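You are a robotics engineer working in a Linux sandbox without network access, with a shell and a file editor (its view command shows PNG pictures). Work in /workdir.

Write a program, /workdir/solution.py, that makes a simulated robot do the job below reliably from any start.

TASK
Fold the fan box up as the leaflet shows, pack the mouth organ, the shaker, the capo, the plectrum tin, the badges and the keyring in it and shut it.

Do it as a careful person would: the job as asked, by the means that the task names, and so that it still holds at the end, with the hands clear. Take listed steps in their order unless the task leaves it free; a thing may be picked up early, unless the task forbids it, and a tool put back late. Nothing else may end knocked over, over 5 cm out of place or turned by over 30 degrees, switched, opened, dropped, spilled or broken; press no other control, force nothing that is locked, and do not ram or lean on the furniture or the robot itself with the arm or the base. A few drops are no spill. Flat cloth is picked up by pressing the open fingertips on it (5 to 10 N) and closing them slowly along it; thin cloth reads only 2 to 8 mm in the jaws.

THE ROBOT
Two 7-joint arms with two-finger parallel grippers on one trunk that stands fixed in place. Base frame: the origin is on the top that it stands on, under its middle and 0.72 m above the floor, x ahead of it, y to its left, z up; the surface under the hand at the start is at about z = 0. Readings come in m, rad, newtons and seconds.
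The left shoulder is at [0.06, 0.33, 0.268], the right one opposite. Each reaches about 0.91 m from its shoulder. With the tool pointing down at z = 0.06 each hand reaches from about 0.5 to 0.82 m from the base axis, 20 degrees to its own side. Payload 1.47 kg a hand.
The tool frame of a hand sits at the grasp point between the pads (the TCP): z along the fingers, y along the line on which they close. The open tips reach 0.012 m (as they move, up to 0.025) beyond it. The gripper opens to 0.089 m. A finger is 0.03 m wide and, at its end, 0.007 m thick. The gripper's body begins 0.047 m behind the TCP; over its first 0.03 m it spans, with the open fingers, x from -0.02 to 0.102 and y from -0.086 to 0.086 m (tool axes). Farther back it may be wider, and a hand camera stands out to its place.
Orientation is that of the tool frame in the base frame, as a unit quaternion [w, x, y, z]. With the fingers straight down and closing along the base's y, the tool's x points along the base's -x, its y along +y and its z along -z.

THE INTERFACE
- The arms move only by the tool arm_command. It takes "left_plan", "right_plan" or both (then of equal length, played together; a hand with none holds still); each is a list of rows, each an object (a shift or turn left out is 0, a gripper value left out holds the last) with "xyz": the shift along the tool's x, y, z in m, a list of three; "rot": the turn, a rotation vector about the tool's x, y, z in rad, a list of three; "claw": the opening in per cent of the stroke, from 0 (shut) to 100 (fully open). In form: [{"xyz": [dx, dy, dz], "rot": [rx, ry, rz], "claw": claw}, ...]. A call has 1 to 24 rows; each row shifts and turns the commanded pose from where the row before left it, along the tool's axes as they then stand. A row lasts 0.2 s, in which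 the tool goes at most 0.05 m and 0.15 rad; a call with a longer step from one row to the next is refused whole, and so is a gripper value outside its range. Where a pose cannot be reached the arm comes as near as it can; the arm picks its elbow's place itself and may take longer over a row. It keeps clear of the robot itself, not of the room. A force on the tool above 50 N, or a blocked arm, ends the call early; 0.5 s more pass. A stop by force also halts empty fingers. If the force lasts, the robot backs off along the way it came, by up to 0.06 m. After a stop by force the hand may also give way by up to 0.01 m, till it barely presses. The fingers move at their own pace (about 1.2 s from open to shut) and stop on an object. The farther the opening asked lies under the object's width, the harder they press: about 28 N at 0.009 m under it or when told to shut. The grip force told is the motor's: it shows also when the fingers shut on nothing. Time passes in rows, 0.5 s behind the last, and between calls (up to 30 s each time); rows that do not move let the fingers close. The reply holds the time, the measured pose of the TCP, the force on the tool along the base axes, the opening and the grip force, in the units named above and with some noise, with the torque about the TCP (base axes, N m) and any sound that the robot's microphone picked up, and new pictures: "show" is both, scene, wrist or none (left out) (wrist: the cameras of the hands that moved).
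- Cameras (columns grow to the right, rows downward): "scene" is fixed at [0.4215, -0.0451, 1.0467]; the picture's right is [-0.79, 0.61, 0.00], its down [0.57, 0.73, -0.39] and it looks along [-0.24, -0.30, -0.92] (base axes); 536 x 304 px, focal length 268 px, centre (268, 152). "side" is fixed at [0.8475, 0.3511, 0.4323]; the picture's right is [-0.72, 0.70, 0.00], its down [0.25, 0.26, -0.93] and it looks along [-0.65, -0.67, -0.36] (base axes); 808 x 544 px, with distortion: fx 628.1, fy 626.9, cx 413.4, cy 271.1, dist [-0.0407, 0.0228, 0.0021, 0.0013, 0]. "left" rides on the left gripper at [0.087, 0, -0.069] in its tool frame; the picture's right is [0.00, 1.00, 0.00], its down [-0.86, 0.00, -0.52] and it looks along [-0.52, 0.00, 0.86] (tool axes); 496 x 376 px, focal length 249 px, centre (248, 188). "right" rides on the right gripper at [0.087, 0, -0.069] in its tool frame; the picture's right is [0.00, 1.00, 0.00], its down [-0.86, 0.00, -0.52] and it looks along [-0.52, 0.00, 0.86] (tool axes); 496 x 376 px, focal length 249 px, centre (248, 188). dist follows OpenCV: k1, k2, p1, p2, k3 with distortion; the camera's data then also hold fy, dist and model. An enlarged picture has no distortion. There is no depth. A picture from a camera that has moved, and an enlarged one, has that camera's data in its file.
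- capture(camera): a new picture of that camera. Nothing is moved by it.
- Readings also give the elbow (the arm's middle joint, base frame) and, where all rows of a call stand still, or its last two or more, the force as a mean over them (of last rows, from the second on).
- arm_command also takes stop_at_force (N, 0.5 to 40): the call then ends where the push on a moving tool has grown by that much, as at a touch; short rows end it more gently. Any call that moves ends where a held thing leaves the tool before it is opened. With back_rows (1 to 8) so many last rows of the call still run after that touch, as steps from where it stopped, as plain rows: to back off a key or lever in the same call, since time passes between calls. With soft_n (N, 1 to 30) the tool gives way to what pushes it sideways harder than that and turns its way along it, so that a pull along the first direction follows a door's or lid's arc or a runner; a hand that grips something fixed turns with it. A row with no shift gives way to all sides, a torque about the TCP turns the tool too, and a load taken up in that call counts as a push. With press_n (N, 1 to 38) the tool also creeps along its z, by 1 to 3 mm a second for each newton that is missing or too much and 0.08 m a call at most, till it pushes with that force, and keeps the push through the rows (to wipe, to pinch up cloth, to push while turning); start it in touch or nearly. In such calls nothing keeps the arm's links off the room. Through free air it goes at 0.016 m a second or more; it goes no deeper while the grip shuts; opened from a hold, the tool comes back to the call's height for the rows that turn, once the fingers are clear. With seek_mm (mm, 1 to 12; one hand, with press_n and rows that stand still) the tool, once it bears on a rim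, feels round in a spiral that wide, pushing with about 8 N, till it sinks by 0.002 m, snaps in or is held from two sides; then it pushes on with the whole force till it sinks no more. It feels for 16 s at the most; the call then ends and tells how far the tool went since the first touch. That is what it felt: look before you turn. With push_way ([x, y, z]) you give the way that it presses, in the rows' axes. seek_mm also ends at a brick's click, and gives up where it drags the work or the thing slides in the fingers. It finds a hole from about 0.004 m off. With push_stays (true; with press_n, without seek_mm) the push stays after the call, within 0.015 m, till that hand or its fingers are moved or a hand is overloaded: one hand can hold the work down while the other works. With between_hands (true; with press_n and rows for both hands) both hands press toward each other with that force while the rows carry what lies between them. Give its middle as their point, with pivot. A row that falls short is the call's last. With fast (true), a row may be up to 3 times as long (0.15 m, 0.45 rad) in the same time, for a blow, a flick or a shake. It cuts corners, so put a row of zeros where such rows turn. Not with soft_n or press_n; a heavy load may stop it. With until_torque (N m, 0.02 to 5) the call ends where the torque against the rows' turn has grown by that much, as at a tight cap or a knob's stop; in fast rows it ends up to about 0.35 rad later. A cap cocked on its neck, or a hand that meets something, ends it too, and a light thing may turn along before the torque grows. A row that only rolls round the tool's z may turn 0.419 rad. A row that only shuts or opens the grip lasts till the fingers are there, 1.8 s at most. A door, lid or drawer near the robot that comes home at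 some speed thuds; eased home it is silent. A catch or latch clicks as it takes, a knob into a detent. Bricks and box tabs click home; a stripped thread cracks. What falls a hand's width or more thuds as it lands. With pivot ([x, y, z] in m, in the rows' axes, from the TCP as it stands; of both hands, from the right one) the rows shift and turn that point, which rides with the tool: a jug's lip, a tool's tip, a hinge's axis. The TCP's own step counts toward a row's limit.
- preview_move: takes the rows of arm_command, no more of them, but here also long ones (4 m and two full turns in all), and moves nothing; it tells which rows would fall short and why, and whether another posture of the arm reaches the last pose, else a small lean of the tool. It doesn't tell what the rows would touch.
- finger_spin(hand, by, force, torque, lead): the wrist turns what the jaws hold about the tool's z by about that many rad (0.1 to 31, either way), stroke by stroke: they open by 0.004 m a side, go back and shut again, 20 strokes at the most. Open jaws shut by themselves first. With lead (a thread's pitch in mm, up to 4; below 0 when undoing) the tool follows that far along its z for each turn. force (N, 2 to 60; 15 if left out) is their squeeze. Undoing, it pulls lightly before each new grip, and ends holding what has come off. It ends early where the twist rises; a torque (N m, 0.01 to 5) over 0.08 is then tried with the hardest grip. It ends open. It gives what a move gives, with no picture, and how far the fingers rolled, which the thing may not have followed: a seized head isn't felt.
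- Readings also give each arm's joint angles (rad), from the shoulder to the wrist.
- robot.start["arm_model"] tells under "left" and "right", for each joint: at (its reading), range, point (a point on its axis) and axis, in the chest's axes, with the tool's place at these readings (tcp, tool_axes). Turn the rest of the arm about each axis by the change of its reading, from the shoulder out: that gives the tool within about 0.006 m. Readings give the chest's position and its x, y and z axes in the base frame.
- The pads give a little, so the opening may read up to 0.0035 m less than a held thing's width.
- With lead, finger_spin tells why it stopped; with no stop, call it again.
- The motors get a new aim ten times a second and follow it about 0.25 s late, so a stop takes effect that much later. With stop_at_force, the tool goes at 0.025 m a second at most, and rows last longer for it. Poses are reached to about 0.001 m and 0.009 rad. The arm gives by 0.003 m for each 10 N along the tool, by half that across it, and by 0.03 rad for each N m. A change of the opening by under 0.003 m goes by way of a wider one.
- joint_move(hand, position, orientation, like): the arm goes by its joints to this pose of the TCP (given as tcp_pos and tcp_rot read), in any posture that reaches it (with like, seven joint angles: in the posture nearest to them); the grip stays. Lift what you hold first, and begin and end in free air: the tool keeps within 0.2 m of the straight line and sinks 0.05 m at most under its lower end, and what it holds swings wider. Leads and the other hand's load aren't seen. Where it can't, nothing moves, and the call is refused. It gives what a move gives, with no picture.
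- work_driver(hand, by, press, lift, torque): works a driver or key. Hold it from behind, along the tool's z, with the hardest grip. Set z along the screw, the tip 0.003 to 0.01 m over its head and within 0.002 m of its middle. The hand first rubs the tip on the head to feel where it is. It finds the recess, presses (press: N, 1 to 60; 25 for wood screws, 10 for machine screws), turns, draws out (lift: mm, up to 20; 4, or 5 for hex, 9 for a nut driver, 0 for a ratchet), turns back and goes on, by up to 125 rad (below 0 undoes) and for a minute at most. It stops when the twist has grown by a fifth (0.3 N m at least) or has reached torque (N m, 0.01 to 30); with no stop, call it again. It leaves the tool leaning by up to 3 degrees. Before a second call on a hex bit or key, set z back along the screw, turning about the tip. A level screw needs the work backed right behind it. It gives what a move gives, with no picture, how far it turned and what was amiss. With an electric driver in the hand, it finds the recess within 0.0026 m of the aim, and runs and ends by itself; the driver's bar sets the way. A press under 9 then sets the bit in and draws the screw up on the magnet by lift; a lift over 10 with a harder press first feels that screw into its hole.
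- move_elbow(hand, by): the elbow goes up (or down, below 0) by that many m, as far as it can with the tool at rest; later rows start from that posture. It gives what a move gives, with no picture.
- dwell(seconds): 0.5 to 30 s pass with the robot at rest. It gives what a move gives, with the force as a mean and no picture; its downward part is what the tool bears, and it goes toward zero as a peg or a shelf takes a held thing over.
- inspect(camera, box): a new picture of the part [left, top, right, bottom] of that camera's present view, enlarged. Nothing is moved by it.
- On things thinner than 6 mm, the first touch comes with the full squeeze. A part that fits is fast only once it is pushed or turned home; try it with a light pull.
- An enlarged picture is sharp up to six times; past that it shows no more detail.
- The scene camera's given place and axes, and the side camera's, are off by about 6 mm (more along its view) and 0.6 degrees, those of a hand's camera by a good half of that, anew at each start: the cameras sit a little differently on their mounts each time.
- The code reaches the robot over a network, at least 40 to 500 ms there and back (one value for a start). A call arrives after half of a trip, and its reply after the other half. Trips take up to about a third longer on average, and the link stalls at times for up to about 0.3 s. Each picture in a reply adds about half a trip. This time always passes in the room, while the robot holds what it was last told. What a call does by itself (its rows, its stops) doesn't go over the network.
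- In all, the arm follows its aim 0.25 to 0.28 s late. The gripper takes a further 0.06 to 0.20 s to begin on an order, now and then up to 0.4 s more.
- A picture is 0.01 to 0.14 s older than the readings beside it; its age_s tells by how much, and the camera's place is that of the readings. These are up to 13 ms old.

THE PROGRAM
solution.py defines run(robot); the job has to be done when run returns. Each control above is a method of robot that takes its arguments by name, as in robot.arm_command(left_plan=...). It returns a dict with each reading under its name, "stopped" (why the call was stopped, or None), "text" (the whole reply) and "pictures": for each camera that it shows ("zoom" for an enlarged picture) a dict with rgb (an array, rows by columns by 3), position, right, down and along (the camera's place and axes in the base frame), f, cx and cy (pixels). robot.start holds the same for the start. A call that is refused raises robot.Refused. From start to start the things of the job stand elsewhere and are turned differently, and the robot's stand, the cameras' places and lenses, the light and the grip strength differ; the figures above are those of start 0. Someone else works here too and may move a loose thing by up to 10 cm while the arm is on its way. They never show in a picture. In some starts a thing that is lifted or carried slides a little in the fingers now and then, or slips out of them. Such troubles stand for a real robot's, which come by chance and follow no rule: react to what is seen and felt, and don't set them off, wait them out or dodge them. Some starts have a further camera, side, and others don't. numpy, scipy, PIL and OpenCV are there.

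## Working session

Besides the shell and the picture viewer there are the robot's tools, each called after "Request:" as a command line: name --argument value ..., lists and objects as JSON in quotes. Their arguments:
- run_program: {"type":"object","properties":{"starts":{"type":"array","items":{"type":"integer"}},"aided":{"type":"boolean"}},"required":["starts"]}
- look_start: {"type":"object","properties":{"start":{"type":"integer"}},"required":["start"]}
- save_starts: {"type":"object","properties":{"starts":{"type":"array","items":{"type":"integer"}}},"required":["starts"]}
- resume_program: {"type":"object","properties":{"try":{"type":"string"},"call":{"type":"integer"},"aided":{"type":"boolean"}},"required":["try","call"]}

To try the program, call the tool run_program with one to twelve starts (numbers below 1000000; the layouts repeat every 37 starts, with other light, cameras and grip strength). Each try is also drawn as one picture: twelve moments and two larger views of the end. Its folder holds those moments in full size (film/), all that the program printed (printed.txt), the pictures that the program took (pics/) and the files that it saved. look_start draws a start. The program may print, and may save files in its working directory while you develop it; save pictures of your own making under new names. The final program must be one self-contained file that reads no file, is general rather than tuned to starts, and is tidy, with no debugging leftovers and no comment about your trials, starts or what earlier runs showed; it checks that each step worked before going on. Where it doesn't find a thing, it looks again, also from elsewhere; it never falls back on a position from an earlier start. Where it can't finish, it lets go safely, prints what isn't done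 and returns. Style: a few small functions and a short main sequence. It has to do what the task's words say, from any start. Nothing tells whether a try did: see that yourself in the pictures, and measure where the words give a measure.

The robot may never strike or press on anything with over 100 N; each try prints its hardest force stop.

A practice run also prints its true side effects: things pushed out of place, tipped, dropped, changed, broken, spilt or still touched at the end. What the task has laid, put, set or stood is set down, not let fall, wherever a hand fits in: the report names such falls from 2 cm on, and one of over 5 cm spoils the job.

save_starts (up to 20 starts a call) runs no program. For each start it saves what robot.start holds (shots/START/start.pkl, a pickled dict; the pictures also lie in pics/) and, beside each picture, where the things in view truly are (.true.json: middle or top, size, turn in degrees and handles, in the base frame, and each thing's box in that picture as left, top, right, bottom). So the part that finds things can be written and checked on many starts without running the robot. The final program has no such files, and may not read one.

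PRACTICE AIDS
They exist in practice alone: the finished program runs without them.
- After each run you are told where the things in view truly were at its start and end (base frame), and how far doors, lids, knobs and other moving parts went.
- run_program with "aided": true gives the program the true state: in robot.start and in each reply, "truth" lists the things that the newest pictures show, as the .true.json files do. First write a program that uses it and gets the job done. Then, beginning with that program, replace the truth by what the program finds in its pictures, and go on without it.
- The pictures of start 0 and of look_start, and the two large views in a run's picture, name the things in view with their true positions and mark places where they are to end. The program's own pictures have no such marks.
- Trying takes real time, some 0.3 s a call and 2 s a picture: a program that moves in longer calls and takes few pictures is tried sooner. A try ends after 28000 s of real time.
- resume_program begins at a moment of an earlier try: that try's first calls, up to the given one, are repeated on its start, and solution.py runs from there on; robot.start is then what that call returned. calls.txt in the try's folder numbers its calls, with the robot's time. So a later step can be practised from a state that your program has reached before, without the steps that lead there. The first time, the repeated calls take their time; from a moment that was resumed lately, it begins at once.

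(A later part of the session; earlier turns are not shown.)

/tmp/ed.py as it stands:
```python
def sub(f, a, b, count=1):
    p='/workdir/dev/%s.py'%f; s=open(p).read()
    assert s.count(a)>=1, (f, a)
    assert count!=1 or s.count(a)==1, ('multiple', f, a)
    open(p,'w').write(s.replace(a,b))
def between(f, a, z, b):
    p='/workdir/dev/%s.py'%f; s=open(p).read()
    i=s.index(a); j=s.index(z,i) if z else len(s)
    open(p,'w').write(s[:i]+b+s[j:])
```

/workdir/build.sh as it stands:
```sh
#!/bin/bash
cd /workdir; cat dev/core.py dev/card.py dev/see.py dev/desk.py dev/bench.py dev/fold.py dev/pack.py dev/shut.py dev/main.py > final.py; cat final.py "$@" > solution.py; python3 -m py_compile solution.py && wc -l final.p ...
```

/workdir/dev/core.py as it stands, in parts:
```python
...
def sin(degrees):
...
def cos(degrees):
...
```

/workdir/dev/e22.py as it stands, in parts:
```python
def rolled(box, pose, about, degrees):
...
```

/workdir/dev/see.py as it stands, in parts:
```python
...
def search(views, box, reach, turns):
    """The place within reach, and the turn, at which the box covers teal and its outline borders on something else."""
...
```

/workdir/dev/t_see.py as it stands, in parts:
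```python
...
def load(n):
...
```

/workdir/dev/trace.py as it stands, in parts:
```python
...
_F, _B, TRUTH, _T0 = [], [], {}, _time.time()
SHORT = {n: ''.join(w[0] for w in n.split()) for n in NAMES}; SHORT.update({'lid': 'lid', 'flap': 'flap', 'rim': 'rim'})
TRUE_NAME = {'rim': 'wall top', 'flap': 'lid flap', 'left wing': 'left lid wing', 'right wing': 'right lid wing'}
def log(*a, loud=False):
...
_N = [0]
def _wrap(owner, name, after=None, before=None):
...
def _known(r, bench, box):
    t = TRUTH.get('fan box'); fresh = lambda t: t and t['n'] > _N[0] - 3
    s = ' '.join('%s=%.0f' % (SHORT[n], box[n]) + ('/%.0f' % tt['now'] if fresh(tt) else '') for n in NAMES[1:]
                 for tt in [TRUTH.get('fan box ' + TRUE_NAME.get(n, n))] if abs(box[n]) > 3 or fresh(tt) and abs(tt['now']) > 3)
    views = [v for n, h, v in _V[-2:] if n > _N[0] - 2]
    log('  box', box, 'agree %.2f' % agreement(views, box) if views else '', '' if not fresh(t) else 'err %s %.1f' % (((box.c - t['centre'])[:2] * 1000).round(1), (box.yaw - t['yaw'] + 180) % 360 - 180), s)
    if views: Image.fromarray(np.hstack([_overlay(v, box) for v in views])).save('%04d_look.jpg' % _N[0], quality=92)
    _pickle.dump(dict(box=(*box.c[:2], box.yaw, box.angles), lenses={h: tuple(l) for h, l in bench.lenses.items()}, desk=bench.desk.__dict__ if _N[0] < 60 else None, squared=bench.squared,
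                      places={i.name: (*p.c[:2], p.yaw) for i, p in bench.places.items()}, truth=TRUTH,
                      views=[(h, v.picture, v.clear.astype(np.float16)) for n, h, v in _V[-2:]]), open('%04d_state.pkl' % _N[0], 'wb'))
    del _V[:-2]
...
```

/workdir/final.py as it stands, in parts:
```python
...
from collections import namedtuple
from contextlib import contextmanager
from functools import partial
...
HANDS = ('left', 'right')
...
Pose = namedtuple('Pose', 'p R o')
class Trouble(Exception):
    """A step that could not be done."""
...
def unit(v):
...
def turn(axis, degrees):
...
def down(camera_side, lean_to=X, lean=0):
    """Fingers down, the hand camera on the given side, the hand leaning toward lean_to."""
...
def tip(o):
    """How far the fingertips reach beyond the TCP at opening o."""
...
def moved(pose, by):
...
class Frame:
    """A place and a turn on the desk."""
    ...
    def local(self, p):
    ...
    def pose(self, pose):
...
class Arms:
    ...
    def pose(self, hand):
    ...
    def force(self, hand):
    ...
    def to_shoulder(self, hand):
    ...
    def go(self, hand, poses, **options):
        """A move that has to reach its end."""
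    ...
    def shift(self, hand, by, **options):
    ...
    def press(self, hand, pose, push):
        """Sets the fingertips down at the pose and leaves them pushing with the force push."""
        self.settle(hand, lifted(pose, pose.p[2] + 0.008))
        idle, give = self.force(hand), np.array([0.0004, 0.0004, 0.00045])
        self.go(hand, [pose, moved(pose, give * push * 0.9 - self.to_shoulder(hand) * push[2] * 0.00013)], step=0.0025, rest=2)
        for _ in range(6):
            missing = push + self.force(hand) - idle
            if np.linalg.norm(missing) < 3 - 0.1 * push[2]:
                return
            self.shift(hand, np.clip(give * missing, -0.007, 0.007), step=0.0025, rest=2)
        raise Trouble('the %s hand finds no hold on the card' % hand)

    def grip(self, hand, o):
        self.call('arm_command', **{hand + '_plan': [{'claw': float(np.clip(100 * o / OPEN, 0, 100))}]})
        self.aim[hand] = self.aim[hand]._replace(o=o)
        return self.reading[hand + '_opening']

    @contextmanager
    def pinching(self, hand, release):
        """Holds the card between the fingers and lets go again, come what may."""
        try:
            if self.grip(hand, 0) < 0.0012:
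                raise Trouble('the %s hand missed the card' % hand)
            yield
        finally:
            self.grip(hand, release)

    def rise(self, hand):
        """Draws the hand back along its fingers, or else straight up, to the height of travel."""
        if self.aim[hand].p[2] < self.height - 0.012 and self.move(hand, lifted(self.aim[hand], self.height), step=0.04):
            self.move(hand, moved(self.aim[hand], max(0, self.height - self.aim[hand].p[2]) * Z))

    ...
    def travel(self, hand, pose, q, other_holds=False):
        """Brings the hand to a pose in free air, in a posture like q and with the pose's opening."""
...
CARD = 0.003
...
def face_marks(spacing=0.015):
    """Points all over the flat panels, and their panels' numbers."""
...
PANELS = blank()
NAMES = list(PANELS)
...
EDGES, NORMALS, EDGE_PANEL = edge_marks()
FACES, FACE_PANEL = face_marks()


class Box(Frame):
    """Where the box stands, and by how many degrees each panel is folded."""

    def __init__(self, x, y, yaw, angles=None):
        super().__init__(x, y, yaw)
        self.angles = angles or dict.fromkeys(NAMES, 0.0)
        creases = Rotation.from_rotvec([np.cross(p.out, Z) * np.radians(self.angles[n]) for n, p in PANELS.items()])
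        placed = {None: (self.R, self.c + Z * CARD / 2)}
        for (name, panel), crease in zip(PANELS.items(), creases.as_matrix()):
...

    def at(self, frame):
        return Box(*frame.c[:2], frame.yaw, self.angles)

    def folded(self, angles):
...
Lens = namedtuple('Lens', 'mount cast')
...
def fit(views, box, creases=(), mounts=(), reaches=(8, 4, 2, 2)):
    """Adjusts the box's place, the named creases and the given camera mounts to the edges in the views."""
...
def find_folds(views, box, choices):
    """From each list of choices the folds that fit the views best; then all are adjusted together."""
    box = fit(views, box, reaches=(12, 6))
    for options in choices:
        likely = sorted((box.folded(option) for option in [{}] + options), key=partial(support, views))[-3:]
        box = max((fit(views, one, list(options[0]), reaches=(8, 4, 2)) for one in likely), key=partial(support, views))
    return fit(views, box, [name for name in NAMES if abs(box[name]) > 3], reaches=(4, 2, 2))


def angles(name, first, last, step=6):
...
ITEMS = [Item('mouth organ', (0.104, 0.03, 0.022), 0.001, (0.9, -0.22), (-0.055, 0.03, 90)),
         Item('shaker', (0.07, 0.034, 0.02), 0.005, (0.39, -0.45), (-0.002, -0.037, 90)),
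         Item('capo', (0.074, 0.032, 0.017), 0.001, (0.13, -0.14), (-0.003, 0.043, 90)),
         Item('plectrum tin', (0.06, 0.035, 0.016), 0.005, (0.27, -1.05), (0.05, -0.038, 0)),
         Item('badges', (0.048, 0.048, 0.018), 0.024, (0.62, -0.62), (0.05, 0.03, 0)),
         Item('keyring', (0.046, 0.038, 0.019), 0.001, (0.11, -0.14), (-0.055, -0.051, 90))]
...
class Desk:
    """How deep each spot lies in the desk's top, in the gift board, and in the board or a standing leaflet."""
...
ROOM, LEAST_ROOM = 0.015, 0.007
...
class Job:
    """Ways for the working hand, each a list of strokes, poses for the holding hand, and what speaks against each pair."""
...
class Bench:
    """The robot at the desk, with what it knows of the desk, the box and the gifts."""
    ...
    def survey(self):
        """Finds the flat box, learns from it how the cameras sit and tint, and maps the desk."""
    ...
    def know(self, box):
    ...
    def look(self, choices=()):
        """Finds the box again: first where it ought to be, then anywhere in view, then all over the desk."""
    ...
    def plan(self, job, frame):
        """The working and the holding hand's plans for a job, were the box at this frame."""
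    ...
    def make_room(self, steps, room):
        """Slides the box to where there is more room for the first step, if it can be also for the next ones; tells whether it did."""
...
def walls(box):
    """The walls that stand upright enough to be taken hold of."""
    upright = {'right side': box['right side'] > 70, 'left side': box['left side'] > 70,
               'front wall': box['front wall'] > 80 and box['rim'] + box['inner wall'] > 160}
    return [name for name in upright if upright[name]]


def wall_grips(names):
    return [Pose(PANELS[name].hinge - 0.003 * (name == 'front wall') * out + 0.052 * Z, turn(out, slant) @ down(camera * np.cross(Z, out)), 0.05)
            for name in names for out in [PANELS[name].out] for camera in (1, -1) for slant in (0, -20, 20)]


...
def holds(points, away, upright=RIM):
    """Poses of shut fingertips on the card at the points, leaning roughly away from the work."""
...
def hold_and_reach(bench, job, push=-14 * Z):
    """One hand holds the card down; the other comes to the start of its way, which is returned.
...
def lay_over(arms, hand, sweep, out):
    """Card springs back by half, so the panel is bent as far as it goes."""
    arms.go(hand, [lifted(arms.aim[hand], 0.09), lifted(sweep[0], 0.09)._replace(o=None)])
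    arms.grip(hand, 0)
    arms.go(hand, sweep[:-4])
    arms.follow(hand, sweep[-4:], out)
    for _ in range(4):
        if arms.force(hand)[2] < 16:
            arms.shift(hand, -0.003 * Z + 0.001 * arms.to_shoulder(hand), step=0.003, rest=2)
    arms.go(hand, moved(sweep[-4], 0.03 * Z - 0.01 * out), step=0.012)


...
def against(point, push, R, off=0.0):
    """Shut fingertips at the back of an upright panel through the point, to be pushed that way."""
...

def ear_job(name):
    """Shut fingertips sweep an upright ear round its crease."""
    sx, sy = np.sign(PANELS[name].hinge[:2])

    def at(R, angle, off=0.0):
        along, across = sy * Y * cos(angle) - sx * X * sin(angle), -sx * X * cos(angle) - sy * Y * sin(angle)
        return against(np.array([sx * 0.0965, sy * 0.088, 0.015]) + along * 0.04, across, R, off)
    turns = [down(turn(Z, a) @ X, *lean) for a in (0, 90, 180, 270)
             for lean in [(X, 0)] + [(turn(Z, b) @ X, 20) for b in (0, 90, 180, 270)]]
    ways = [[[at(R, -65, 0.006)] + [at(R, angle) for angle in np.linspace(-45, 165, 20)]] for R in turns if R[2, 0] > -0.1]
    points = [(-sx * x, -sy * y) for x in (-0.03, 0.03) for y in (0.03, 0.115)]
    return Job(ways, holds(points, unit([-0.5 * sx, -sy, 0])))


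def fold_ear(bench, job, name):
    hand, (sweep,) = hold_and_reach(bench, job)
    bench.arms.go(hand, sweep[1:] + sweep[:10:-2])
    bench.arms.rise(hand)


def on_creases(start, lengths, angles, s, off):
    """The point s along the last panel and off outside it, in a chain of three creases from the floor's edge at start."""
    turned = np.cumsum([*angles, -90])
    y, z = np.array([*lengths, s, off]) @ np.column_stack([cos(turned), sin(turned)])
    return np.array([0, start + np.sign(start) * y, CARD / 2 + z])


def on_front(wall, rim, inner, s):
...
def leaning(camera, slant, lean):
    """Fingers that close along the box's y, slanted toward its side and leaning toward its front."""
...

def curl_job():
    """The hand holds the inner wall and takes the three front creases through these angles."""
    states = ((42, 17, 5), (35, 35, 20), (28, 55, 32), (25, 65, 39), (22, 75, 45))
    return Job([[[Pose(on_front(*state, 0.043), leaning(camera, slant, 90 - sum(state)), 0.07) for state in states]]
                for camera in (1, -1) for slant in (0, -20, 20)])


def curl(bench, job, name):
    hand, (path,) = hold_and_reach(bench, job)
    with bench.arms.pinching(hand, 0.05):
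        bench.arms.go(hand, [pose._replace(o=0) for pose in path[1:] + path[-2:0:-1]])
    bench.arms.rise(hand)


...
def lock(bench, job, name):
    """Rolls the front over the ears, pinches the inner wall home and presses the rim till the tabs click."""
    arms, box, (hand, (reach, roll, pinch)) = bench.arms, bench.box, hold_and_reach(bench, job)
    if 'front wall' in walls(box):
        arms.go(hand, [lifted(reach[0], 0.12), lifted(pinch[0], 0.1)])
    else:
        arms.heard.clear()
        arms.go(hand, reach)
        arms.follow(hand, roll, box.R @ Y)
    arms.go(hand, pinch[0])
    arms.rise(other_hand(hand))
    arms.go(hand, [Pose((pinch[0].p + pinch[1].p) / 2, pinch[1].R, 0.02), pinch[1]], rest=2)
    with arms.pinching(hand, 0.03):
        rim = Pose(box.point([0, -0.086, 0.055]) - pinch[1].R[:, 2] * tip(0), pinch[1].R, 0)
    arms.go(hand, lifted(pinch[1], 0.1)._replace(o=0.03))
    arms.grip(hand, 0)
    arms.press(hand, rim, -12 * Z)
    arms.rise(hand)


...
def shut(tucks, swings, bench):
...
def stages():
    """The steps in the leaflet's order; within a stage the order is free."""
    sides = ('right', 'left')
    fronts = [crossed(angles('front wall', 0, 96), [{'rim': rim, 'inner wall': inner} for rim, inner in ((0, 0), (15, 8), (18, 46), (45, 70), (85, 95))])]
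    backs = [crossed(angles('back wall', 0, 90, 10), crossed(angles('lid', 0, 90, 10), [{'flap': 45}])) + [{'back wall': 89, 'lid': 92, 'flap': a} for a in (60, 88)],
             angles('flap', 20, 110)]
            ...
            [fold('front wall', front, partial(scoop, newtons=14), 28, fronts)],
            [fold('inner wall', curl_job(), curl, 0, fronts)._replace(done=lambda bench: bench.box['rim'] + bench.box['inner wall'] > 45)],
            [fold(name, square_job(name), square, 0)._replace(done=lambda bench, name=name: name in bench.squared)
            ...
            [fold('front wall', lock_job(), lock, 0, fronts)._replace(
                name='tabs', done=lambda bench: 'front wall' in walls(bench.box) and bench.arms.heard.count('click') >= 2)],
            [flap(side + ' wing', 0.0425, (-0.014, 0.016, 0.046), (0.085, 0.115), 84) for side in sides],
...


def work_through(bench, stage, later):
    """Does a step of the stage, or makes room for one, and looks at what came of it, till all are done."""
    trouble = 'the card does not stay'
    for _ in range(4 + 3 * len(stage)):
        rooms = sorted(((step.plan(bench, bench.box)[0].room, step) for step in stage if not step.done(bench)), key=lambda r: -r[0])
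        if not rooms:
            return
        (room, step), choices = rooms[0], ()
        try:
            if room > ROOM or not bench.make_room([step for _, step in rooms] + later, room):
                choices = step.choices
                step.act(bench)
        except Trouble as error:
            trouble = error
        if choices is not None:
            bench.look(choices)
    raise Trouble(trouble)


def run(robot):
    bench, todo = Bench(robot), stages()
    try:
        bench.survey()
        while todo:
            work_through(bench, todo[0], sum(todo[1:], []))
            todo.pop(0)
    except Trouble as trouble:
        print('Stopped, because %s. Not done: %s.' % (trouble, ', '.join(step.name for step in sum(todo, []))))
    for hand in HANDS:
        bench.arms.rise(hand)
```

```bash
cd /workdir && cat > /tmp/loc.py <<'E'
import re,sys,numpy as np
np.set_printoptions(suppress=True,precision=4,linewidth=200)
run,a,b,hand=sys.argv[1],int(sys.argv[2]),int(sys.argv[3]),sys.argv[4]
box=None
for l in open('/workdir/runs/%s/log.txt'%run):
    m=re.match(r't *\d+ n *(\d+) +box \((.*?), (.*?), (.*?)\)',l)
    if m and int(m.group(1))<=a: box=[float(x) for x in m.groups()[1:]]
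c,s=np.cos(np.radians(box[2])),np.sin(np.radians(box[2])); R=np.array([[c,-s,0],[s,c,0],[0,0,1]])
for l in open('/workdir/runs/%s/moves.txt'%run):
    n=int(l.split()[0][1:])
    if a<=n<=b:
        out=' '.join(l.split()[:4])
        for h in hand:
            m=re.search(h+r' p\[(.*?)\] F\[(.*?)\] o(\S+)',l)
            p=np.array(m.group(1).split(),float);F=np.array(m.group(2).split(),float)
            out+=' | %s %s F%s o%s'%(h,((p-[box[0],box[1],0])@R*1000).round(1),(F@R).round(1),m.group(3))
        print(out)
E
python3 /tmp/loc.py 057_start0 294 326 r; echo; python3 /tmp/loc.py 057_start11 310 338 r
```

```text
n294 t602 arm_c ['r3'] | r [  -2.2 -248.2  110.5] F[-0.1  0.2  0.7] o0.0490
n295 t605 arm_c ['r3'] | r [  -0.6 -199.    67.7] F[-0.5 -0.1 -0.4] o0.0490
n297 t607 arm_c ['r4'] | r [   0.6 -114.5   77.1] F[-0.  -0.9  0.3] o0.0490
n298 t608 arm_c ['r4'] | r [  0.7 -98.5  79.8] F[-1.5 -2.5  0.3] o0.0495
n299 t610 arm_c ['r4'] | r [  1.5 -91.5  77.9] F[ 0.1 -1.6  0.8] o0.0470
n300 t611 arm_c ['r4'] | r [  0.2 -88.8  75.7] F[-0.1 -0.5  1.5] o0.0429
n301 t613 arm_c ['r4'] | r [  0.5 -85.5  73. ] F[-0.2 -0.7  1.9] o0.0390
n302 t615 arm_c ['r4'] | r [  0.2 -83.   70.1] F[-0.1 -0.6  2.8] o0.0373
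n303 t617 arm_c ['r4'] | r [  0.6 -78.8  67.6] F[-1.1 -0.1  3.6] o0.0324
n304 t618 arm_c ['r1'] | r [  0.5 -79.1  67.4] F[1.2 0.6 3.2] o0.0320
n305 t619 arm_c ['r3'] | r [  0.4 -80.8  64.8] F[1.  0.1 5. ] o0.0285
n306 t620 arm_c ['r1'] | r [  0.6 -80.2  63.7] F[-0.5 -0.7  3.8] o0.0285
n307 t621 arm_c ['r3'] | r [  1.1 -82.   60.4] F[-1.5 -0.4  5.2] o0.0257
n308 t622 arm_c ['r3'] | r [  1.2 -82.2  55.1] F[-0.4 -0.8  5.4] o0.0252
n309 t623 arm_c ['r1'] | r [  1.1 -82.3  54.8] F[0.2 0.3 2.7] o0.0248
n310 t625 arm_c ['r3'] | r [  1.  -82.1  48.9] F[0.2 1.9 4.3] o0.0248
n311 t626 arm_c ['r3'] | r [  1.2 -82.5  43. ] F[0.2 3.1 6.4] o0.0248
n312 t628 arm_c ['r2'] | r [  0.5 -81.8  42.1] F[ 1.3 -0.4  4.6] o0.0325
n313 t629 arm_c ['l4'] | r [  0.3 -81.6  42. ] F[ 0.8 -0.8  3.3] o0.0325
n314 t631 arm_c ['r4'] | r [  0.4 -89.5  43.8] F[-0.7 -0.7  3.8] o0.0247
n315 t632 arm_c ['r1'] | r [  0.6 -90.1  43.8] F[-0.4 -1.1  3.3] o0.0217
n316 t634 arm_c ['r1'] | r [ -0.2 -88.9  43.4] F[0.2 0.2 1.8] o0.0303
n317 t635 arm_c ['r2'] | r [  1.7 -80.1 100.3] F[ 0.3 -0.1 -0.4] o0.0303
n318 t637 arm_c ['r1'] | r [  1.8 -80.5 100.4] F[-0.2 -0.  -0.2] o0.0159
n319 t639 arm_c ['r4'] | r [  0.5 -81.5  86.6] F[-0.1  0.2  0.1] o0.0142
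n320 t641 arm_c ['r8'] | r [ -0.7 -79.5  74.4] F[-0.1 -0.4  0.5] o0.0095
n321 t643 arm_c ['r5'] | r [ -1.5 -79.7  69.9] F[ 0.5 -0.4  1.8] o0.0091
n322 t644 arm_c ['r4'] | r [ -0.8 -79.5  65.3] F[ 0.2 -0.2  4. ] o0.0101
n323 t646 arm_c ['r4'] | r [  0.  -79.9  62.6] F[-0.1 -0.7  4.6] o0.0102
n324 t648 arm_c ['r4'] | r [  0.6 -80.1  58.9] F[-0.  -0.3  4.8] o0.0107
n325 t649 arm_c ['r4'] | r [ -0.2 -81.7  55.6] F[ 0.1 -0.3  4.8] o0.0114
n326 t650 arm_c ['r4'] | r [  0.  -81.6  52.3] F[ 0.  -0.3  4.7] o0.0120

n311 t612 arm_c ['r4'] | r [   0.7 -115.8   78.6] F[ 0.3 -0.8  0.2] o0.0499
n312 t613 arm_c ['r4'] | r [  0.8 -98.   80.4] F[-0.5 -2.7  1.6] o0.0503
n313 t614 arm_c ['r4'] | r [  0.4 -92.   78. ] F[ 1.1 -1.7  0.7] o0.0464
n314 t616 arm_c ['r4'] | r [ -0.4 -88.9  75.5] F[ 0.  -1.2  0.8] o0.0425
n315 t618 arm_c ['r4'] | r [  0.1 -85.2  73.3] F[ 0.2 -0.8  1.8] o0.0389
n316 t619 arm_c ['r4'] | r [  0.2 -82.2  71.3] F[-0.1 -1.1  3.2] o0.0347
n317 t620 arm_c ['r1'] | r [  0.3 -82.   70.1] F[-0.4 -0.1  3.2] o0.0347
n318 t622 arm_c ['r4'] | r [  0.5 -79.3  68.7] F[-0.5 -0.5  4.8] o0.0321
n319 t623 arm_c ['r1'] | r [  0.4 -79.   66.6] F[-0.9  0.1  6.4] o0.0322
n320 t625 arm_c ['r3'] | r [  0.5 -81.   63.3] F[-0.8  0.5  7.4] o0.0288
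n321 t626 arm_c ['r3'] | r [  0.7 -82.   60.6] F[-1.6 -0.2  9.2] o0.0260
n322 t628 arm_c ['r3'] | r [  0.6 -82.1  56.4] F[-0.2  1.   8.8] o0.0260
n323 t628 arm_c ['r1'] | r [  0.7 -82.1  56.2] F[-2.   0.4  7.3] o0.0254
n324 t630 arm_c ['r3'] | r [  1.3 -82.4  52.9] F[-1.  -0.4  8.6] o0.0254
n325 t631 arm_c ['r1'] | r [  2.  -82.5  50.8] F[ 0.7 -0.5  7. ] o0.0254
n326 t632 arm_c ['r3'] | r [  2.3 -82.3  45.5] F[-1.1 -1.5  8.8] o0.0248
n327 t633 arm_c ['r1'] | r [  2.1 -82.5  44.5] F[ 0.6 -0.5  6.1] o0.0242
n328 t635 arm_c ['r2'] | r [  0.3 -80.9  43.7] F[-0.5  1.3  2.2] o0.0314
n329 t637 arm_c ['l4'] | r [  0.5 -81.5  43.5] F[0.2 0.8 1.6] o0.0314
n330 t639 arm_c ['r4'] | r [  0.9 -89.3  46. ] F[-0.5 -0.3  5.2] o0.0211
n331 t640 arm_c ['r1'] | r [  1.3 -90.   45.7] F[-0.5 -1.5  5.4] o0.0180
n332 t642 arm_c ['r1'] | r [  1.  -90.3  45.9] F[0.  0.  0.3] o0.0301
n333 t643 arm_c ['r2'] | r [ -0.6 -80.  100.4] F[-0.   0.6  0.3] o0.0301
n334 t645 arm_c ['r1'] | r [  0.1 -79.2 101.2] F[ 0.1 -0.   0. ] o0.0002
n335 t646 arm_c ['r4'] | r [  0.2 -80.9  87.8] F[-0.3 -0.  -0.2] o0.0002
n336 t649 arm_c ['r9'] | r [  0.  -81.   77.4] F[0.8 0.2 6.6] o0.0002
n337 t650 arm_c ['r3'] | r [ -0.1 -81.   76.2] F[-2.2  0.1  9.3] o0.0002
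n338 t651 arm_c ['r3'] | r [ -1.7 -66.7 154.1] F[-0.3 -0.2 -0.2] o0.0002
```

```bash
cd /workdir && grep -n "inner\|top\|front wall\|ear" runs/057_start0/printed.txt | head; ls runs/057_start0/pics | tail -12; python3 /tmp/loc.py 057_start0 222 236 r; echo; python3 /tmp/loc.py 057_start11 239 253 r
```

```text
3:t 659 n330 TROUBLE the right hand was stopped (stopped (right hand): the held thing left the tool; the commanded pose is now the measured one)
4:Stopped, because the right hand was stopped (stopped (right hand): the held thing left the tool; the commanded pose is now the measured one). Not done: tabs, right wing, left wing, flap, back wall, mouth organ, shaker, capo, plectrum tin, badges, keyring, lid.
322_left.json
322_left.png
323_right.json
323_right.png
327_left.json
327_left.png
330_left.json
330_left.png
335_right.json
335_right.png
338_right.json
338_right.png
n222 t465 arm_c ['r2'] | r [   0.6 -172.8  109. ] F[ 0.1 -0.6  0.7] o0.0850
n223 t469 arm_c ['r3'] | r [  -0.4 -163.9   23.2] F[ 0.4  0.5 -1.1] o0.0850
n225 t471 arm_c ['r4'] | r [  -0.5 -163.9   23.3] F[ 0.  -0.2  0.1] o0.0850
n226 t473 arm_c ['r6'] | r [  -0.  -166.1   18.5] F[-0. -0.  1.] o0.0850
n227 t475 arm_c ['r7'] | r [   1.2 -156.2   19. ] F[ -0.4 -10.7   0.1] o0.0872
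n228 t476 arm_c ['r3'] | r [   0.8 -155.3   19.7] F[ -0.4 -13.5   0.2] o0.0880
n229 t480 arm_c ['r15'] | r [   0.5 -117.4   95.4] F[ 0.4 -5.1  2.7] o0.0867
n230 t482 arm_c ['r4'] | r [   1.3 -171.8   47. ] F[ 0.2 -0.3 -0.1] o0.0851
n231 t483 arm_c ['r1'] | r [   1.3 -166.1   27.5] F[ 0.1 -0.4  0.3] o0.0851
n232 t485 arm_c ['r6'] | r [   0.7 -152.5   22.8] F[-1.2 -7.9  0.3] o0.0863
n233 t489 arm_c ['r18'] | r [ -0.1 -43.3  99.8] F[ 1.4 -2.3  0.8] o0.0855
n234 t490 arm_c ['r2'] | r [ -0.3 -78.7  99.3] F[-1.6 -0.9  0. ] o0.0853
n235 t491 arm_c ['r2'] | r [  0.4 -84.1 152.2] F[-0.2 -0.1  0.3] o0.0853
n236 t493 arm_c ['l4'] | r [  0.3 -84.  151.9] F[0.3 0.2 0.4] o0.0853

n239 t477 arm_c ['r2'] | r [   0.  -173.2  110.4] F[-0.9  0.1 -0.8] o0.0846
n240 t481 arm_c ['r3'] | r [   0.1 -164.8   24.4] F[ 0.6 -0.5 -0.7] o0.0846
n242 t483 arm_c ['r4'] | r [   0.5 -165.    24.6] F[-0.3 -0.2 -0. ] o0.0846
n243 t485 arm_c ['r7'] | r [  -0.1 -165.5   18.4] F[-0.   0.5  2.6] o0.0851
n244 t487 arm_c ['r7'] | r [  -0.3 -154.9   17.2] F[ -0.2 -11.9   4.9] o0.0877
n245 t488 arm_c ['r3'] | r [  -0.5 -154.2   17.1] F[  0.5 -15.5   4.5] o0.0878
n246 t492 arm_c ['r15'] | r [  -1.5 -116.5   91.2] F[-1.  -3.8  1.3] o0.0863
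n247 t494 arm_c ['r4'] | r [  -0.7 -170.2   45.8] F[ 0.3 -0.6 -0.7] o0.0852
n248 t495 arm_c ['r1'] | r [  -0.3 -165.6   25.8] F[-0.1  0.   0.4] o0.0852
n249 t497 arm_c ['r6'] | r [  -0.3 -149.    20.1] F[ 1.1 -2.7  0.8] o0.0862
n250 t501 arm_c ['r18'] | r [ -0.3 -41.8  97.8] F[ 0.4 -1.3  2. ] o0.0862
n251 t502 arm_c ['r2'] | r [ -0.8 -76.3  97.6] F[-0.6 -1.6  0.2] o0.0854
n252 t503 arm_c ['r2'] | r [  0.3 -82.8 150.9] F[ 0.3 -0.5  0. ] o0.0854
n253 t505 arm_c ['l4'] | r [  0.4 -82.1 150.9] F[-0.1  0.1  0.1] o0.0854
```

```bash
cd /workdir && ls runs/057_start0/pics/*.png | tail -12; grep -n capture runs/057_start0/calls.txt | tail -5; python3 montage.py /tmp/m.png 2 1400 runs/057_start0/film/10_551s.png runs/057_start0/film/11_659s.png runs/057_start0/0282_look.jpg
```

```text
runs/057_start0/pics/299_left.png
runs/057_start0/pics/302_left.png
runs/057_start0/pics/309_left.png
runs/057_start0/pics/310_right.png
runs/057_start0/pics/313_left.png
runs/057_start0/pics/316_left.png
runs/057_start0/pics/322_left.png
runs/057_start0/pics/323_right.png
runs/057_start0/pics/327_left.png
runs/057_start0/pics/330_left.png
runs/057_start0/pics/335_right.png
runs/057_start0/pics/338_right.png
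282:282 579.1 s capture
285:285 586.4 s capture
288:288 591.5 s capture
293:293 600.2 s capture
296:296 605.2 s capture
```

View /tmp/m.png

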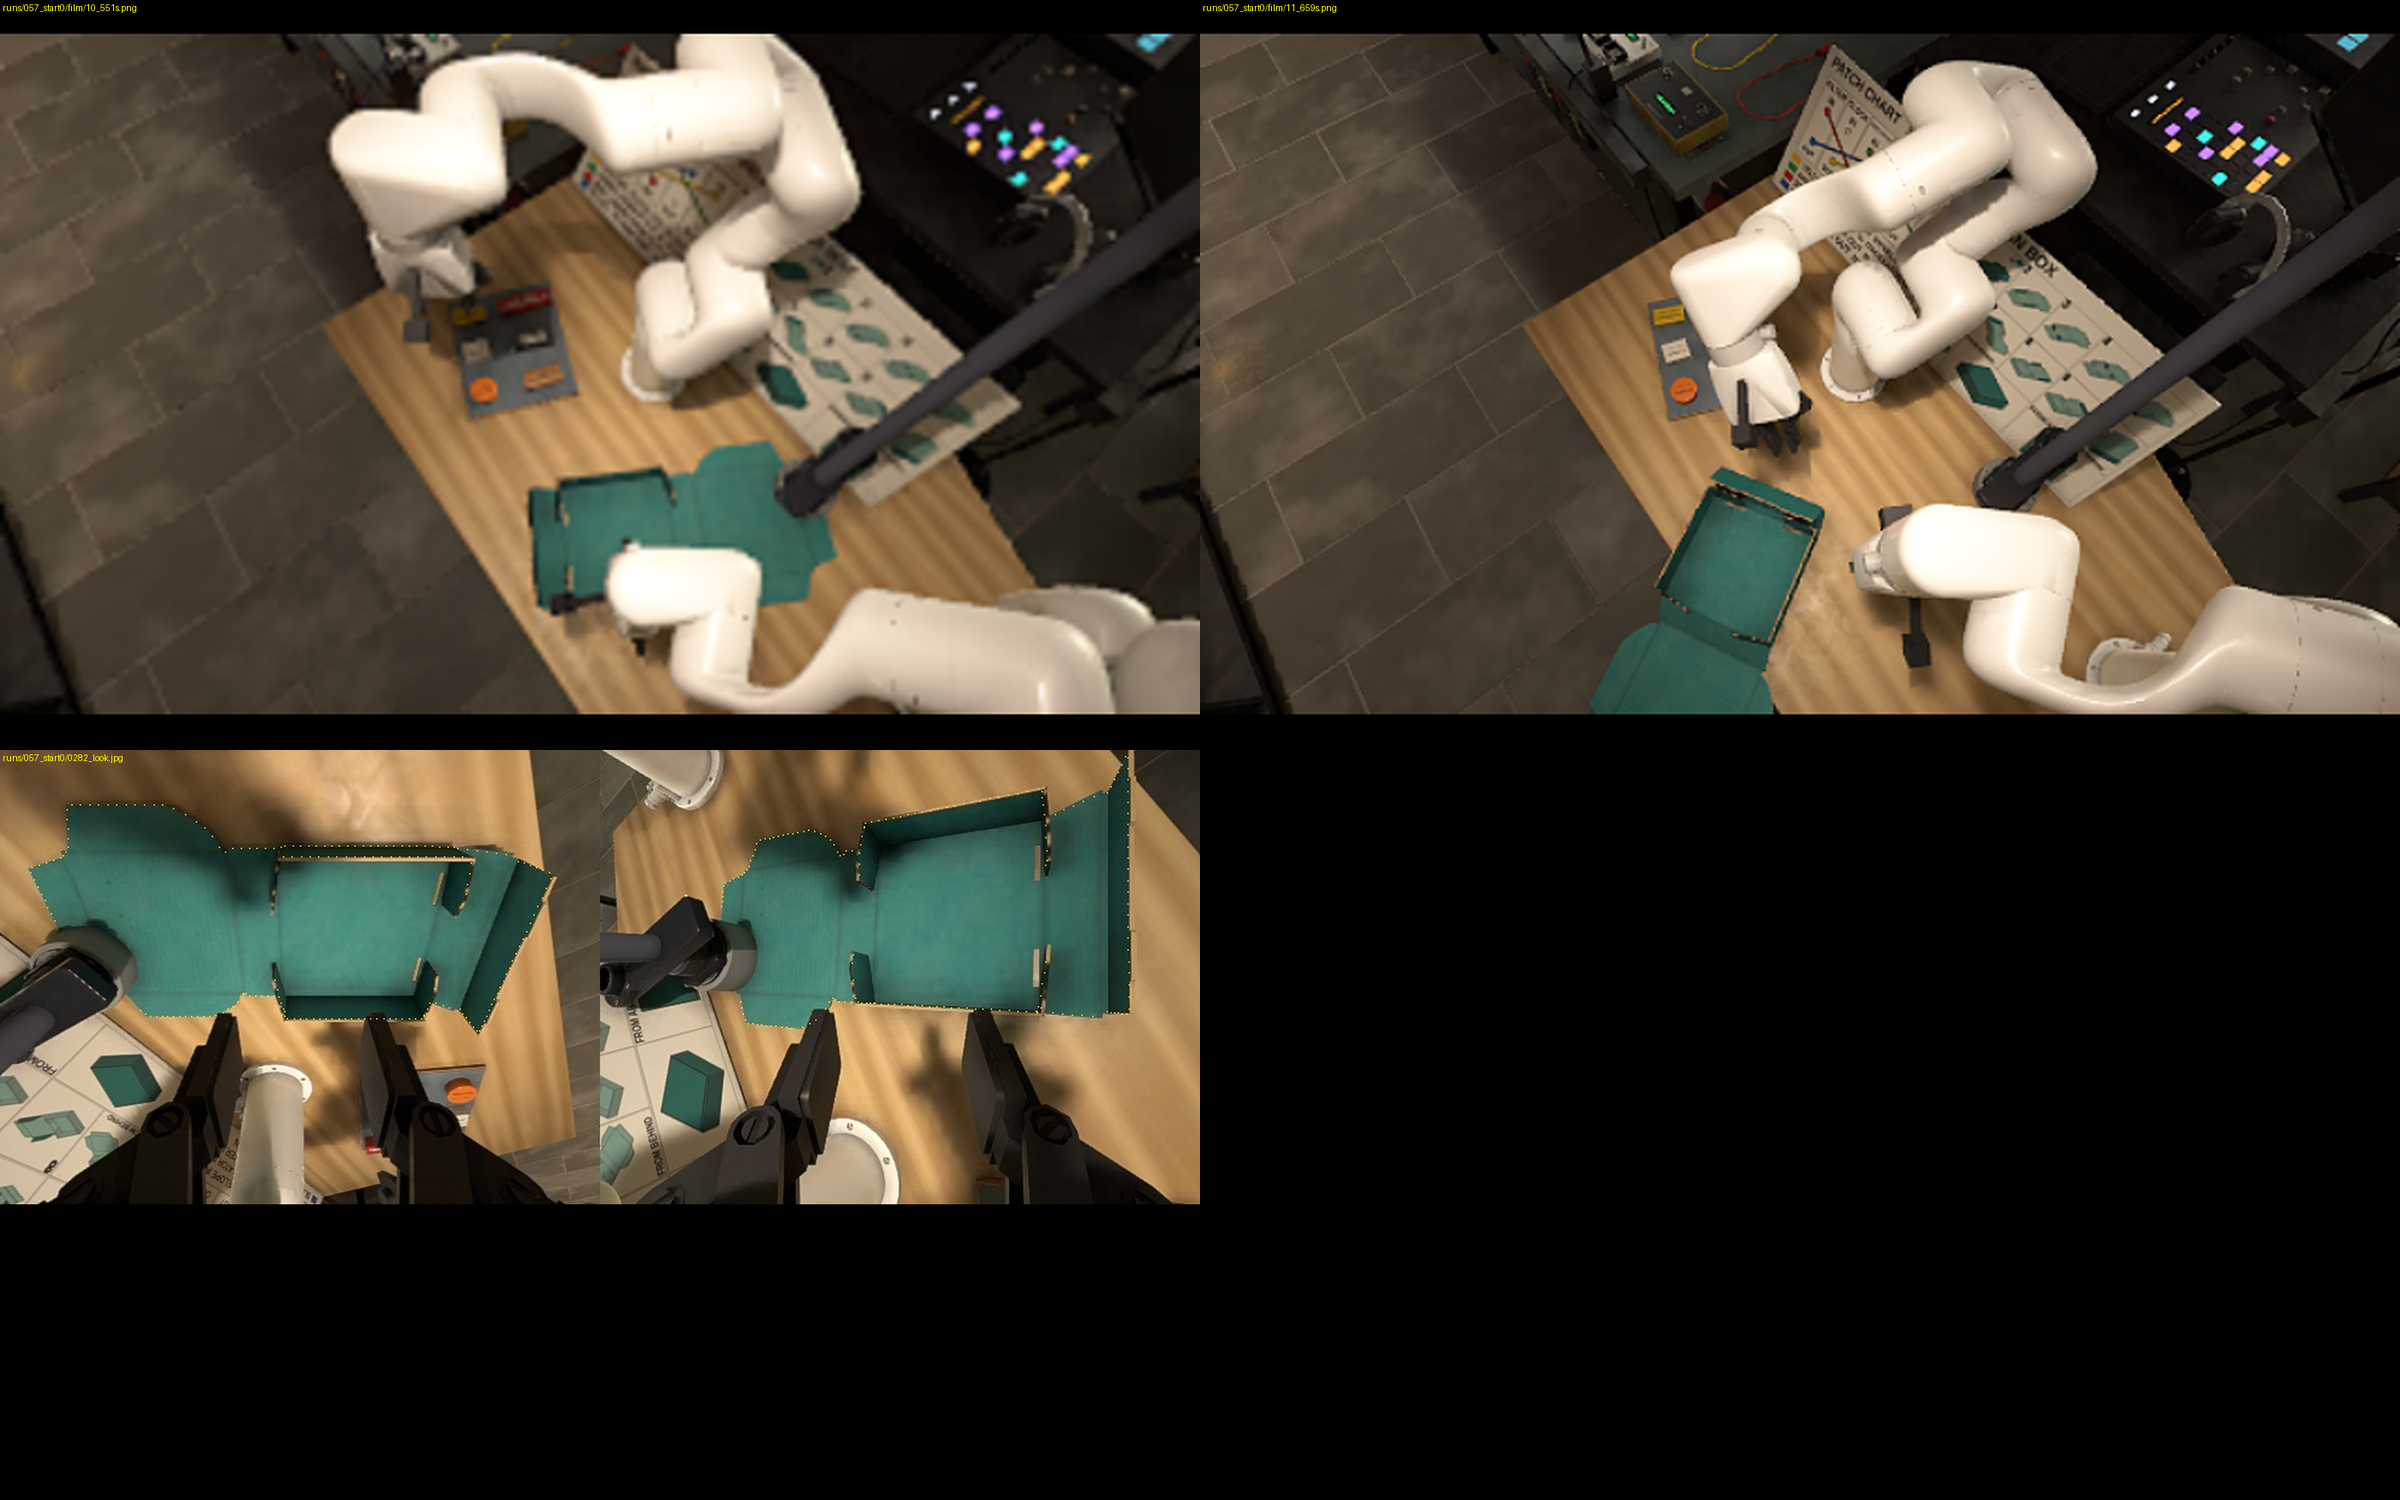

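```bash
cd /workdir && mkdir -p keep/057 && cp dev/{core,card,see,desk,bench,fold,pack,shut,main,trace}.py keep/057/ && python3 - <<'E'
exec(open('/tmp/ed.py').read())
between('core', "        idle, give = self.force(hand), np.array([0.0004", "    def grip(self", '''        idle, give = self.force(hand), pose.R @ np.diag([0.0002, 0.0002, 0.0003]) @ pose.R.T
        self.go(hand, [pose, moved(pose, give @ push - self.to_shoulder(hand) * push[2] * 0.0001)], step=0.0025, rest=2)
        for _ in range(10):
            missing = push + self.force(hand) - idle
            if np.linalg.norm(missing) < 2.5 - 0.08 * push[2]:
                return
            self.shift(hand, np.clip(give @ missing, -0.005, 0.005), step=0.0025, rest=2)
        raise Trouble('the %s hand finds no hold on the card' % hand)

''')
sub('core', '''    @contextmanager
    def pinching''', '''    def shut(self, hand):
        if self.grip(hand, 0) > 0.002:
            raise Trouble('the %s hand has caught the card' % hand)

    @contextmanager
    def pinching''')
sub('core', '''        """Draws the hand back along its fingers, or else straight up, to the height of travel."""
''', '''        """Lets go and draws the hand back along its fingers, or else straight up, to the height of travel."""
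        if self.reading[hand + '_finger_force'] > 5 and self.pose(hand).o > 0.002:
            self.grip(hand, self.pose(hand).o + 0.012)
''')
# ears
between('fold', "def ear_job(name):", "def on_creases", '''def ear_job(name):
    """Shut fingertips sweep an upright ear round its crease. They push low down and rise on the way,
    so that the side does not lean in and the ear's tip does not dig into the card under it."""
    sx, sy = np.sign(PANELS[name].hinge[:2])

    def at(R, angle, off=0.0):
        along, across = sy * Y * cos(angle) - sx * X * sin(angle), -sx * X * cos(angle) - sy * Y * sin(angle)
        return against(np.array([sx * 0.0965, sy * 0.088, np.interp(angle, (10, 80), (0.007, 0.013))]) + along * 0.04, across, R, off)
    turns = [down(turn(Z, a) @ X, *lean) for a in (0, 90, 180, 270)
             for lean in [(X, 0), (sx * X + sy * Y, 20)] + [(turn(Z, b) @ X, 20) for b in (0, 90, 180, 270)]]
    turns = np.array([R for R in turns if R[2, 0] > -0.1])
    ways = [[[at(R, -65, 0.006)] + [at(R, angle) for angle in np.linspace(-45, 165, 20)]] for R in turns]
    overhang = 2 * (sx * turns[:, 0, 2] + 0.16 * abs(turns[:, 0, 1])).clip(0) + (sy * turns[:, 1, 2]).clip(0)
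    points = [(-sx * x, -sy * y) for x in (-0.03, 0.03) for y in (0.03, 0.115)]
    return Job(ways, holds(points, unit([-0.5 * sx, -sy, 0])), 0.025 * overhang[:, None])


def fold_ear(bench, job, name):
    hand, (sweep,) = hold_and_reach(bench, job, -18 * Z)
    bench.arms.go(hand, sweep[1:], stop_at_force=12)
    bench.arms.go(hand, sweep[:10:-2])
    bench.arms.rise(hand)


''')
between('fold', "def curl_job():", "def curl(bench", '''def curl_job():
    """The fingers hold the inner wall and half the rim, and take the front wall and the rim through these angles."""
    states = ((42, 17), (36, 45), (30, 70), (26, 90), (24, 105))
    return Job([[[Pose(on_front(wall, rim, 0, tip(CARD) * cos(slant) + 0.014 * abs(sin(slant)) - 0.004), leaning(camera, slant, 90 - wall - rim), 0.07)
                  for wall, rim in states]] for camera in (1, -1) for slant in (0, -20, 20)])


''')
sub('fold', '''    arms.grip(hand, 0)
    arms.go(hand, sweep[:-4])''', '''    arms.shut(hand)
    arms.go(hand, sweep[:-4])''')
sub('fold', '''    arms.grip(hand, 0)
    arms.press(hand, rim''', '''    arms.shut(hand)
    arms.press(hand, rim''')
sub('card', "class Box(Frame):", '''LOCKED = {'front wall': 90, 'rim': 85, 'inner wall': 95, 'right side': 90, 'left side': 90, 'right front ear': 90, 'left front ear': 90}


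class Box(Frame):''')
sub('card', "FACES, FACE_PANEL = face_marks()\n\n\nLOCKED", "FACES, FACE_PANEL = face_marks()\nLOCKED")
sub('card', "    def at(self, frame):", '''    def rolled(self):
        """Whether the front wall stands, as it does only with the inner wall rolled over the ears."""
        return self['front wall'] > 82

    def at(self, frame):''')
sub('see', "    return fit(views, box, [name for name in NAMES if abs(box[name]) > 3], reaches=(4, 2, 2))",
 '''    fixed = LOCKED if box.rolled() else {}
    return fit(views, box.folded(fixed), [name for name in NAMES if abs(box[name]) > 3 and name not in fixed], reaches=(4, 2, 2))''')
between('bench', "    upright = {'right side'", "\n\ndef wall_grips", '''    return [name for name in ('right side', 'left side', 'front wall') if box[name] > (82 if name == 'front wall' else 70)]
''')
sub('fold', "    if 'front wall' in walls(box):", "    if box.rolled():")
sub('main', "'front wall' in walls(bench.box) and", "bench.box.rolled() and")
sub('main', "bench.box['inner wall'] > 45", "bench.box['inner wall'] > 35")
sub('main', "((0, 0), (15, 8), (18, 46), (45, 70), (85, 95))", "((0, 0), (15, 0), (50, 0), (45, 60), (85, 95))")
between('main', "def work_through", None, '''def work_through(bench, stage, later):
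    """Does a step of the stage, or makes room for one, and looks at what came of it, till all are done."""
    trouble, unseen = 'the card does not stay', None
    for _ in range(6 + 3 * len(stage)):
        try:
            if unseen is not None:
                bench.look(unseen)
            rooms = sorted(((step.plan(bench, bench.box)[0].room, step) for step in stage if not step.done(bench)), key=lambda r: -r[0])
            if not rooms:
                return
            (room, step), unseen = rooms[0], ()
            if room > ROOM or not bench.make_room([step for _, step in rooms] + later, room):
                unseen = step.choices
                step.act(bench)
        except Trouble as error:
            trouble = error
    raise Trouble(trouble)


def run(robot):
    bench, todo = Bench(robot), stages()
    try:
        bench.survey()
        while todo:
            work_through(bench, todo[0], sum(todo[1:], []))
            todo.pop(0)
    except Trouble as trouble:
        print('Stopped, because %s. Not done: %s.' % (trouble, ', '.join(step.name for step in sum(todo, []))))
    for hand in HANDS:
        with suppress(Trouble):
            bench.arms.rise(hand)
''')
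sub('core', "from contextlib import contextmanager", "from contextlib import contextmanager, suppress")
E
cat > dev/mkresume.py <<'E'
"""mkresume.py RUN CALL FIRST_STAGE [LAST_STAGE] [peek]: builds solution.py that goes on from that call of that run."""
import sys, glob, pickle, zlib, base64, subprocess, re, os
import numpy as np
run, call, first = sys.argv[1], int(sys.argv[2]), int(sys.argv[3]); last = int(sys.argv[4]) if len(sys.argv) > 4 else 99
extra = sys.argv[5:]
ns = {}; exec(open('/workdir/dev/aid.py').read().split('\n')[-2], ns)
def states(run):
    parent = '/workdir/runs/%s/parent.txt' % run
    fs = sorted(glob.glob('/workdir/runs/%s/*_state.pkl' % run))
    return fs
fs = states(run); desk = None
for f in fs[:2]:
    desk = desk or pickle.load(open(f, 'rb'))['desk']
st = pickle.load(open([f for f in fs if int(os.path.basename(f)[:4]) <= call][-1], 'rb'))
heard = ['click'] * sum(l.count('click') for l in open('/workdir/runs/%s/log.txt' % run) if 'heard' in l and int(re.search(r'n *(\d+)', l).group(1)) <= call)
desk = {k: (v.astype(np.float16).tolist() if 0 else v) for k, v in desk.items()}
blob = dict(box=st['box'], lenses=st['lenses'], squared=st['squared'], places=st['places'], desk=desk, heard=st.get('heard', heard), model=ns['MODEL'])
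open('/tmp/resume.py', 'w').write('''
import zlib as _z, base64 as _b
_S = _pickle.loads(_z.decompress(_b.b64decode(%r)))
def _restore(bench):
    bench.desk = Desk.__new__(Desk); bench.desk.__dict__.update(_S['desk'])
    for h, l in _S['lenses'].items(): bench.lenses[h] = Lens(*l)
    bench.squared, bench.arms.heard = _S['squared'], _S['heard']
    for it in ITEMS:
        if it.name in _S['places']: bench.places[it] = Frame(*_S['places'][it.name])
    box = Box(*_S['box'])
    bench.know(box.folded(LOCKED) if box.rolled() else box)
Bench.survey = _restore
_stages = stages
stages = lambda: _stages()[%d:%d]
_run2 = run
def run(robot):
    _N[0] = %d
    if 'left_tcp_pos' not in robot.start: robot.start.update(robot.dwell(seconds=0.5)); _N[0] += 1
    robot.start['arm_model'] = _S['model']
    _run2(robot)
''' % (base64.b64encode(zlib.compress(pickle.dumps(blob), 9)).decode(), first, last + 1, call))
subprocess.run(['/workdir/build.sh', 'dev/trace.py', '/tmp/resume.py'] + extra)
E
python3 - <<'E'
exec(open('/tmp/ed.py').read())
sub('trace', "desk=bench.desk.__dict__ if _N[0] < 60 else None, squared=bench.squared,", "desk=None if _D else _D.append(1) or bench.desk.__dict__, squared=bench.squared, heard=bench.arms.heard,")
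sub('trace', "_V = []", "_V, _D = [], []")
E
cat > dev/peek.py <<'E'
# truth after every arm_command inside the named functions
_PEEK = [0]
def _peeking(name):
    f = globals()[name]
    def g(*a, **k):
        _PEEK[0] += 1
        try: return f(*a, **k)
        finally: _PEEK[0] -= 1
    globals()[name] = g
def _peek(r, arms, control, **k):
    if _PEEK[0] and control == 'arm_command' and min(r['left_tcp_pos'][2], r['right_tcp_pos'][2]) < 0.3 and _READY[0]:
        t = {x['name']: x for x in arms.robot.capture(camera='scene').get('truth', [])}; _N[0] += 1
        b = _B[0].box; h = [x for x in HANDS if x + '_plan' in k][0]
        log('      peek', h[0], (b.local(arms.pose(h).p) * 1000).round(1), (arms.force(h) @ b.R).round(1), 'o%.4f' % arms.pose(h).o, '|', (b.local(t['fan box']['centre']) * 1000).round(0) if 'fan box' in t else '',
            ' '.join('%s=%.0f' % (SHORT[n], tt['now']) for n in NAMES[1:] for tt in [t.get('fan box ' + TRUE_NAME.get(n, n))] if tt and abs(tt['now']) > 1))
_READY = [0]
_wrap(Arms, 'call', after=_peek)
_wrap(None, 'hold_and_reach', before=lambda *a: _READY.__setitem__(0, 0), after=lambda *a: _READY.__setitem__(0, 1))
E
echo "_peeking('curl'); _peeking('lock')" > /tmp/p.py; python3 dev/mkresume.py 057_start0 240 4 6 dev/peek.py /tmp/p.py; ls -la solution.py; python3 - <<'E'
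exec(open('/workdir/final.py').read())
for k,s in enumerate(stages()): print(k,[x.name for x in s])
E
```

```text
1521 final.py
-rw-r--r-- 1 agent agent 422122 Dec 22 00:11 solution.py
0 ['right side', 'left side']
1 ['right front ear', 'left front ear']
2 ['right back ear', 'left back ear']
3 ['front wall']
4 ['inner wall']
5 ['right side', 'left side']
6 ['tabs']
7 ['right wing', 'left wing']
8 ['flap']
9 ['back wall']
10 ['mouth organ']
11 ['shaker']
12 ['capo']
13 ['plectrum tin']
14 ['badges']
15 ['keyring']
16 ['lid']
```

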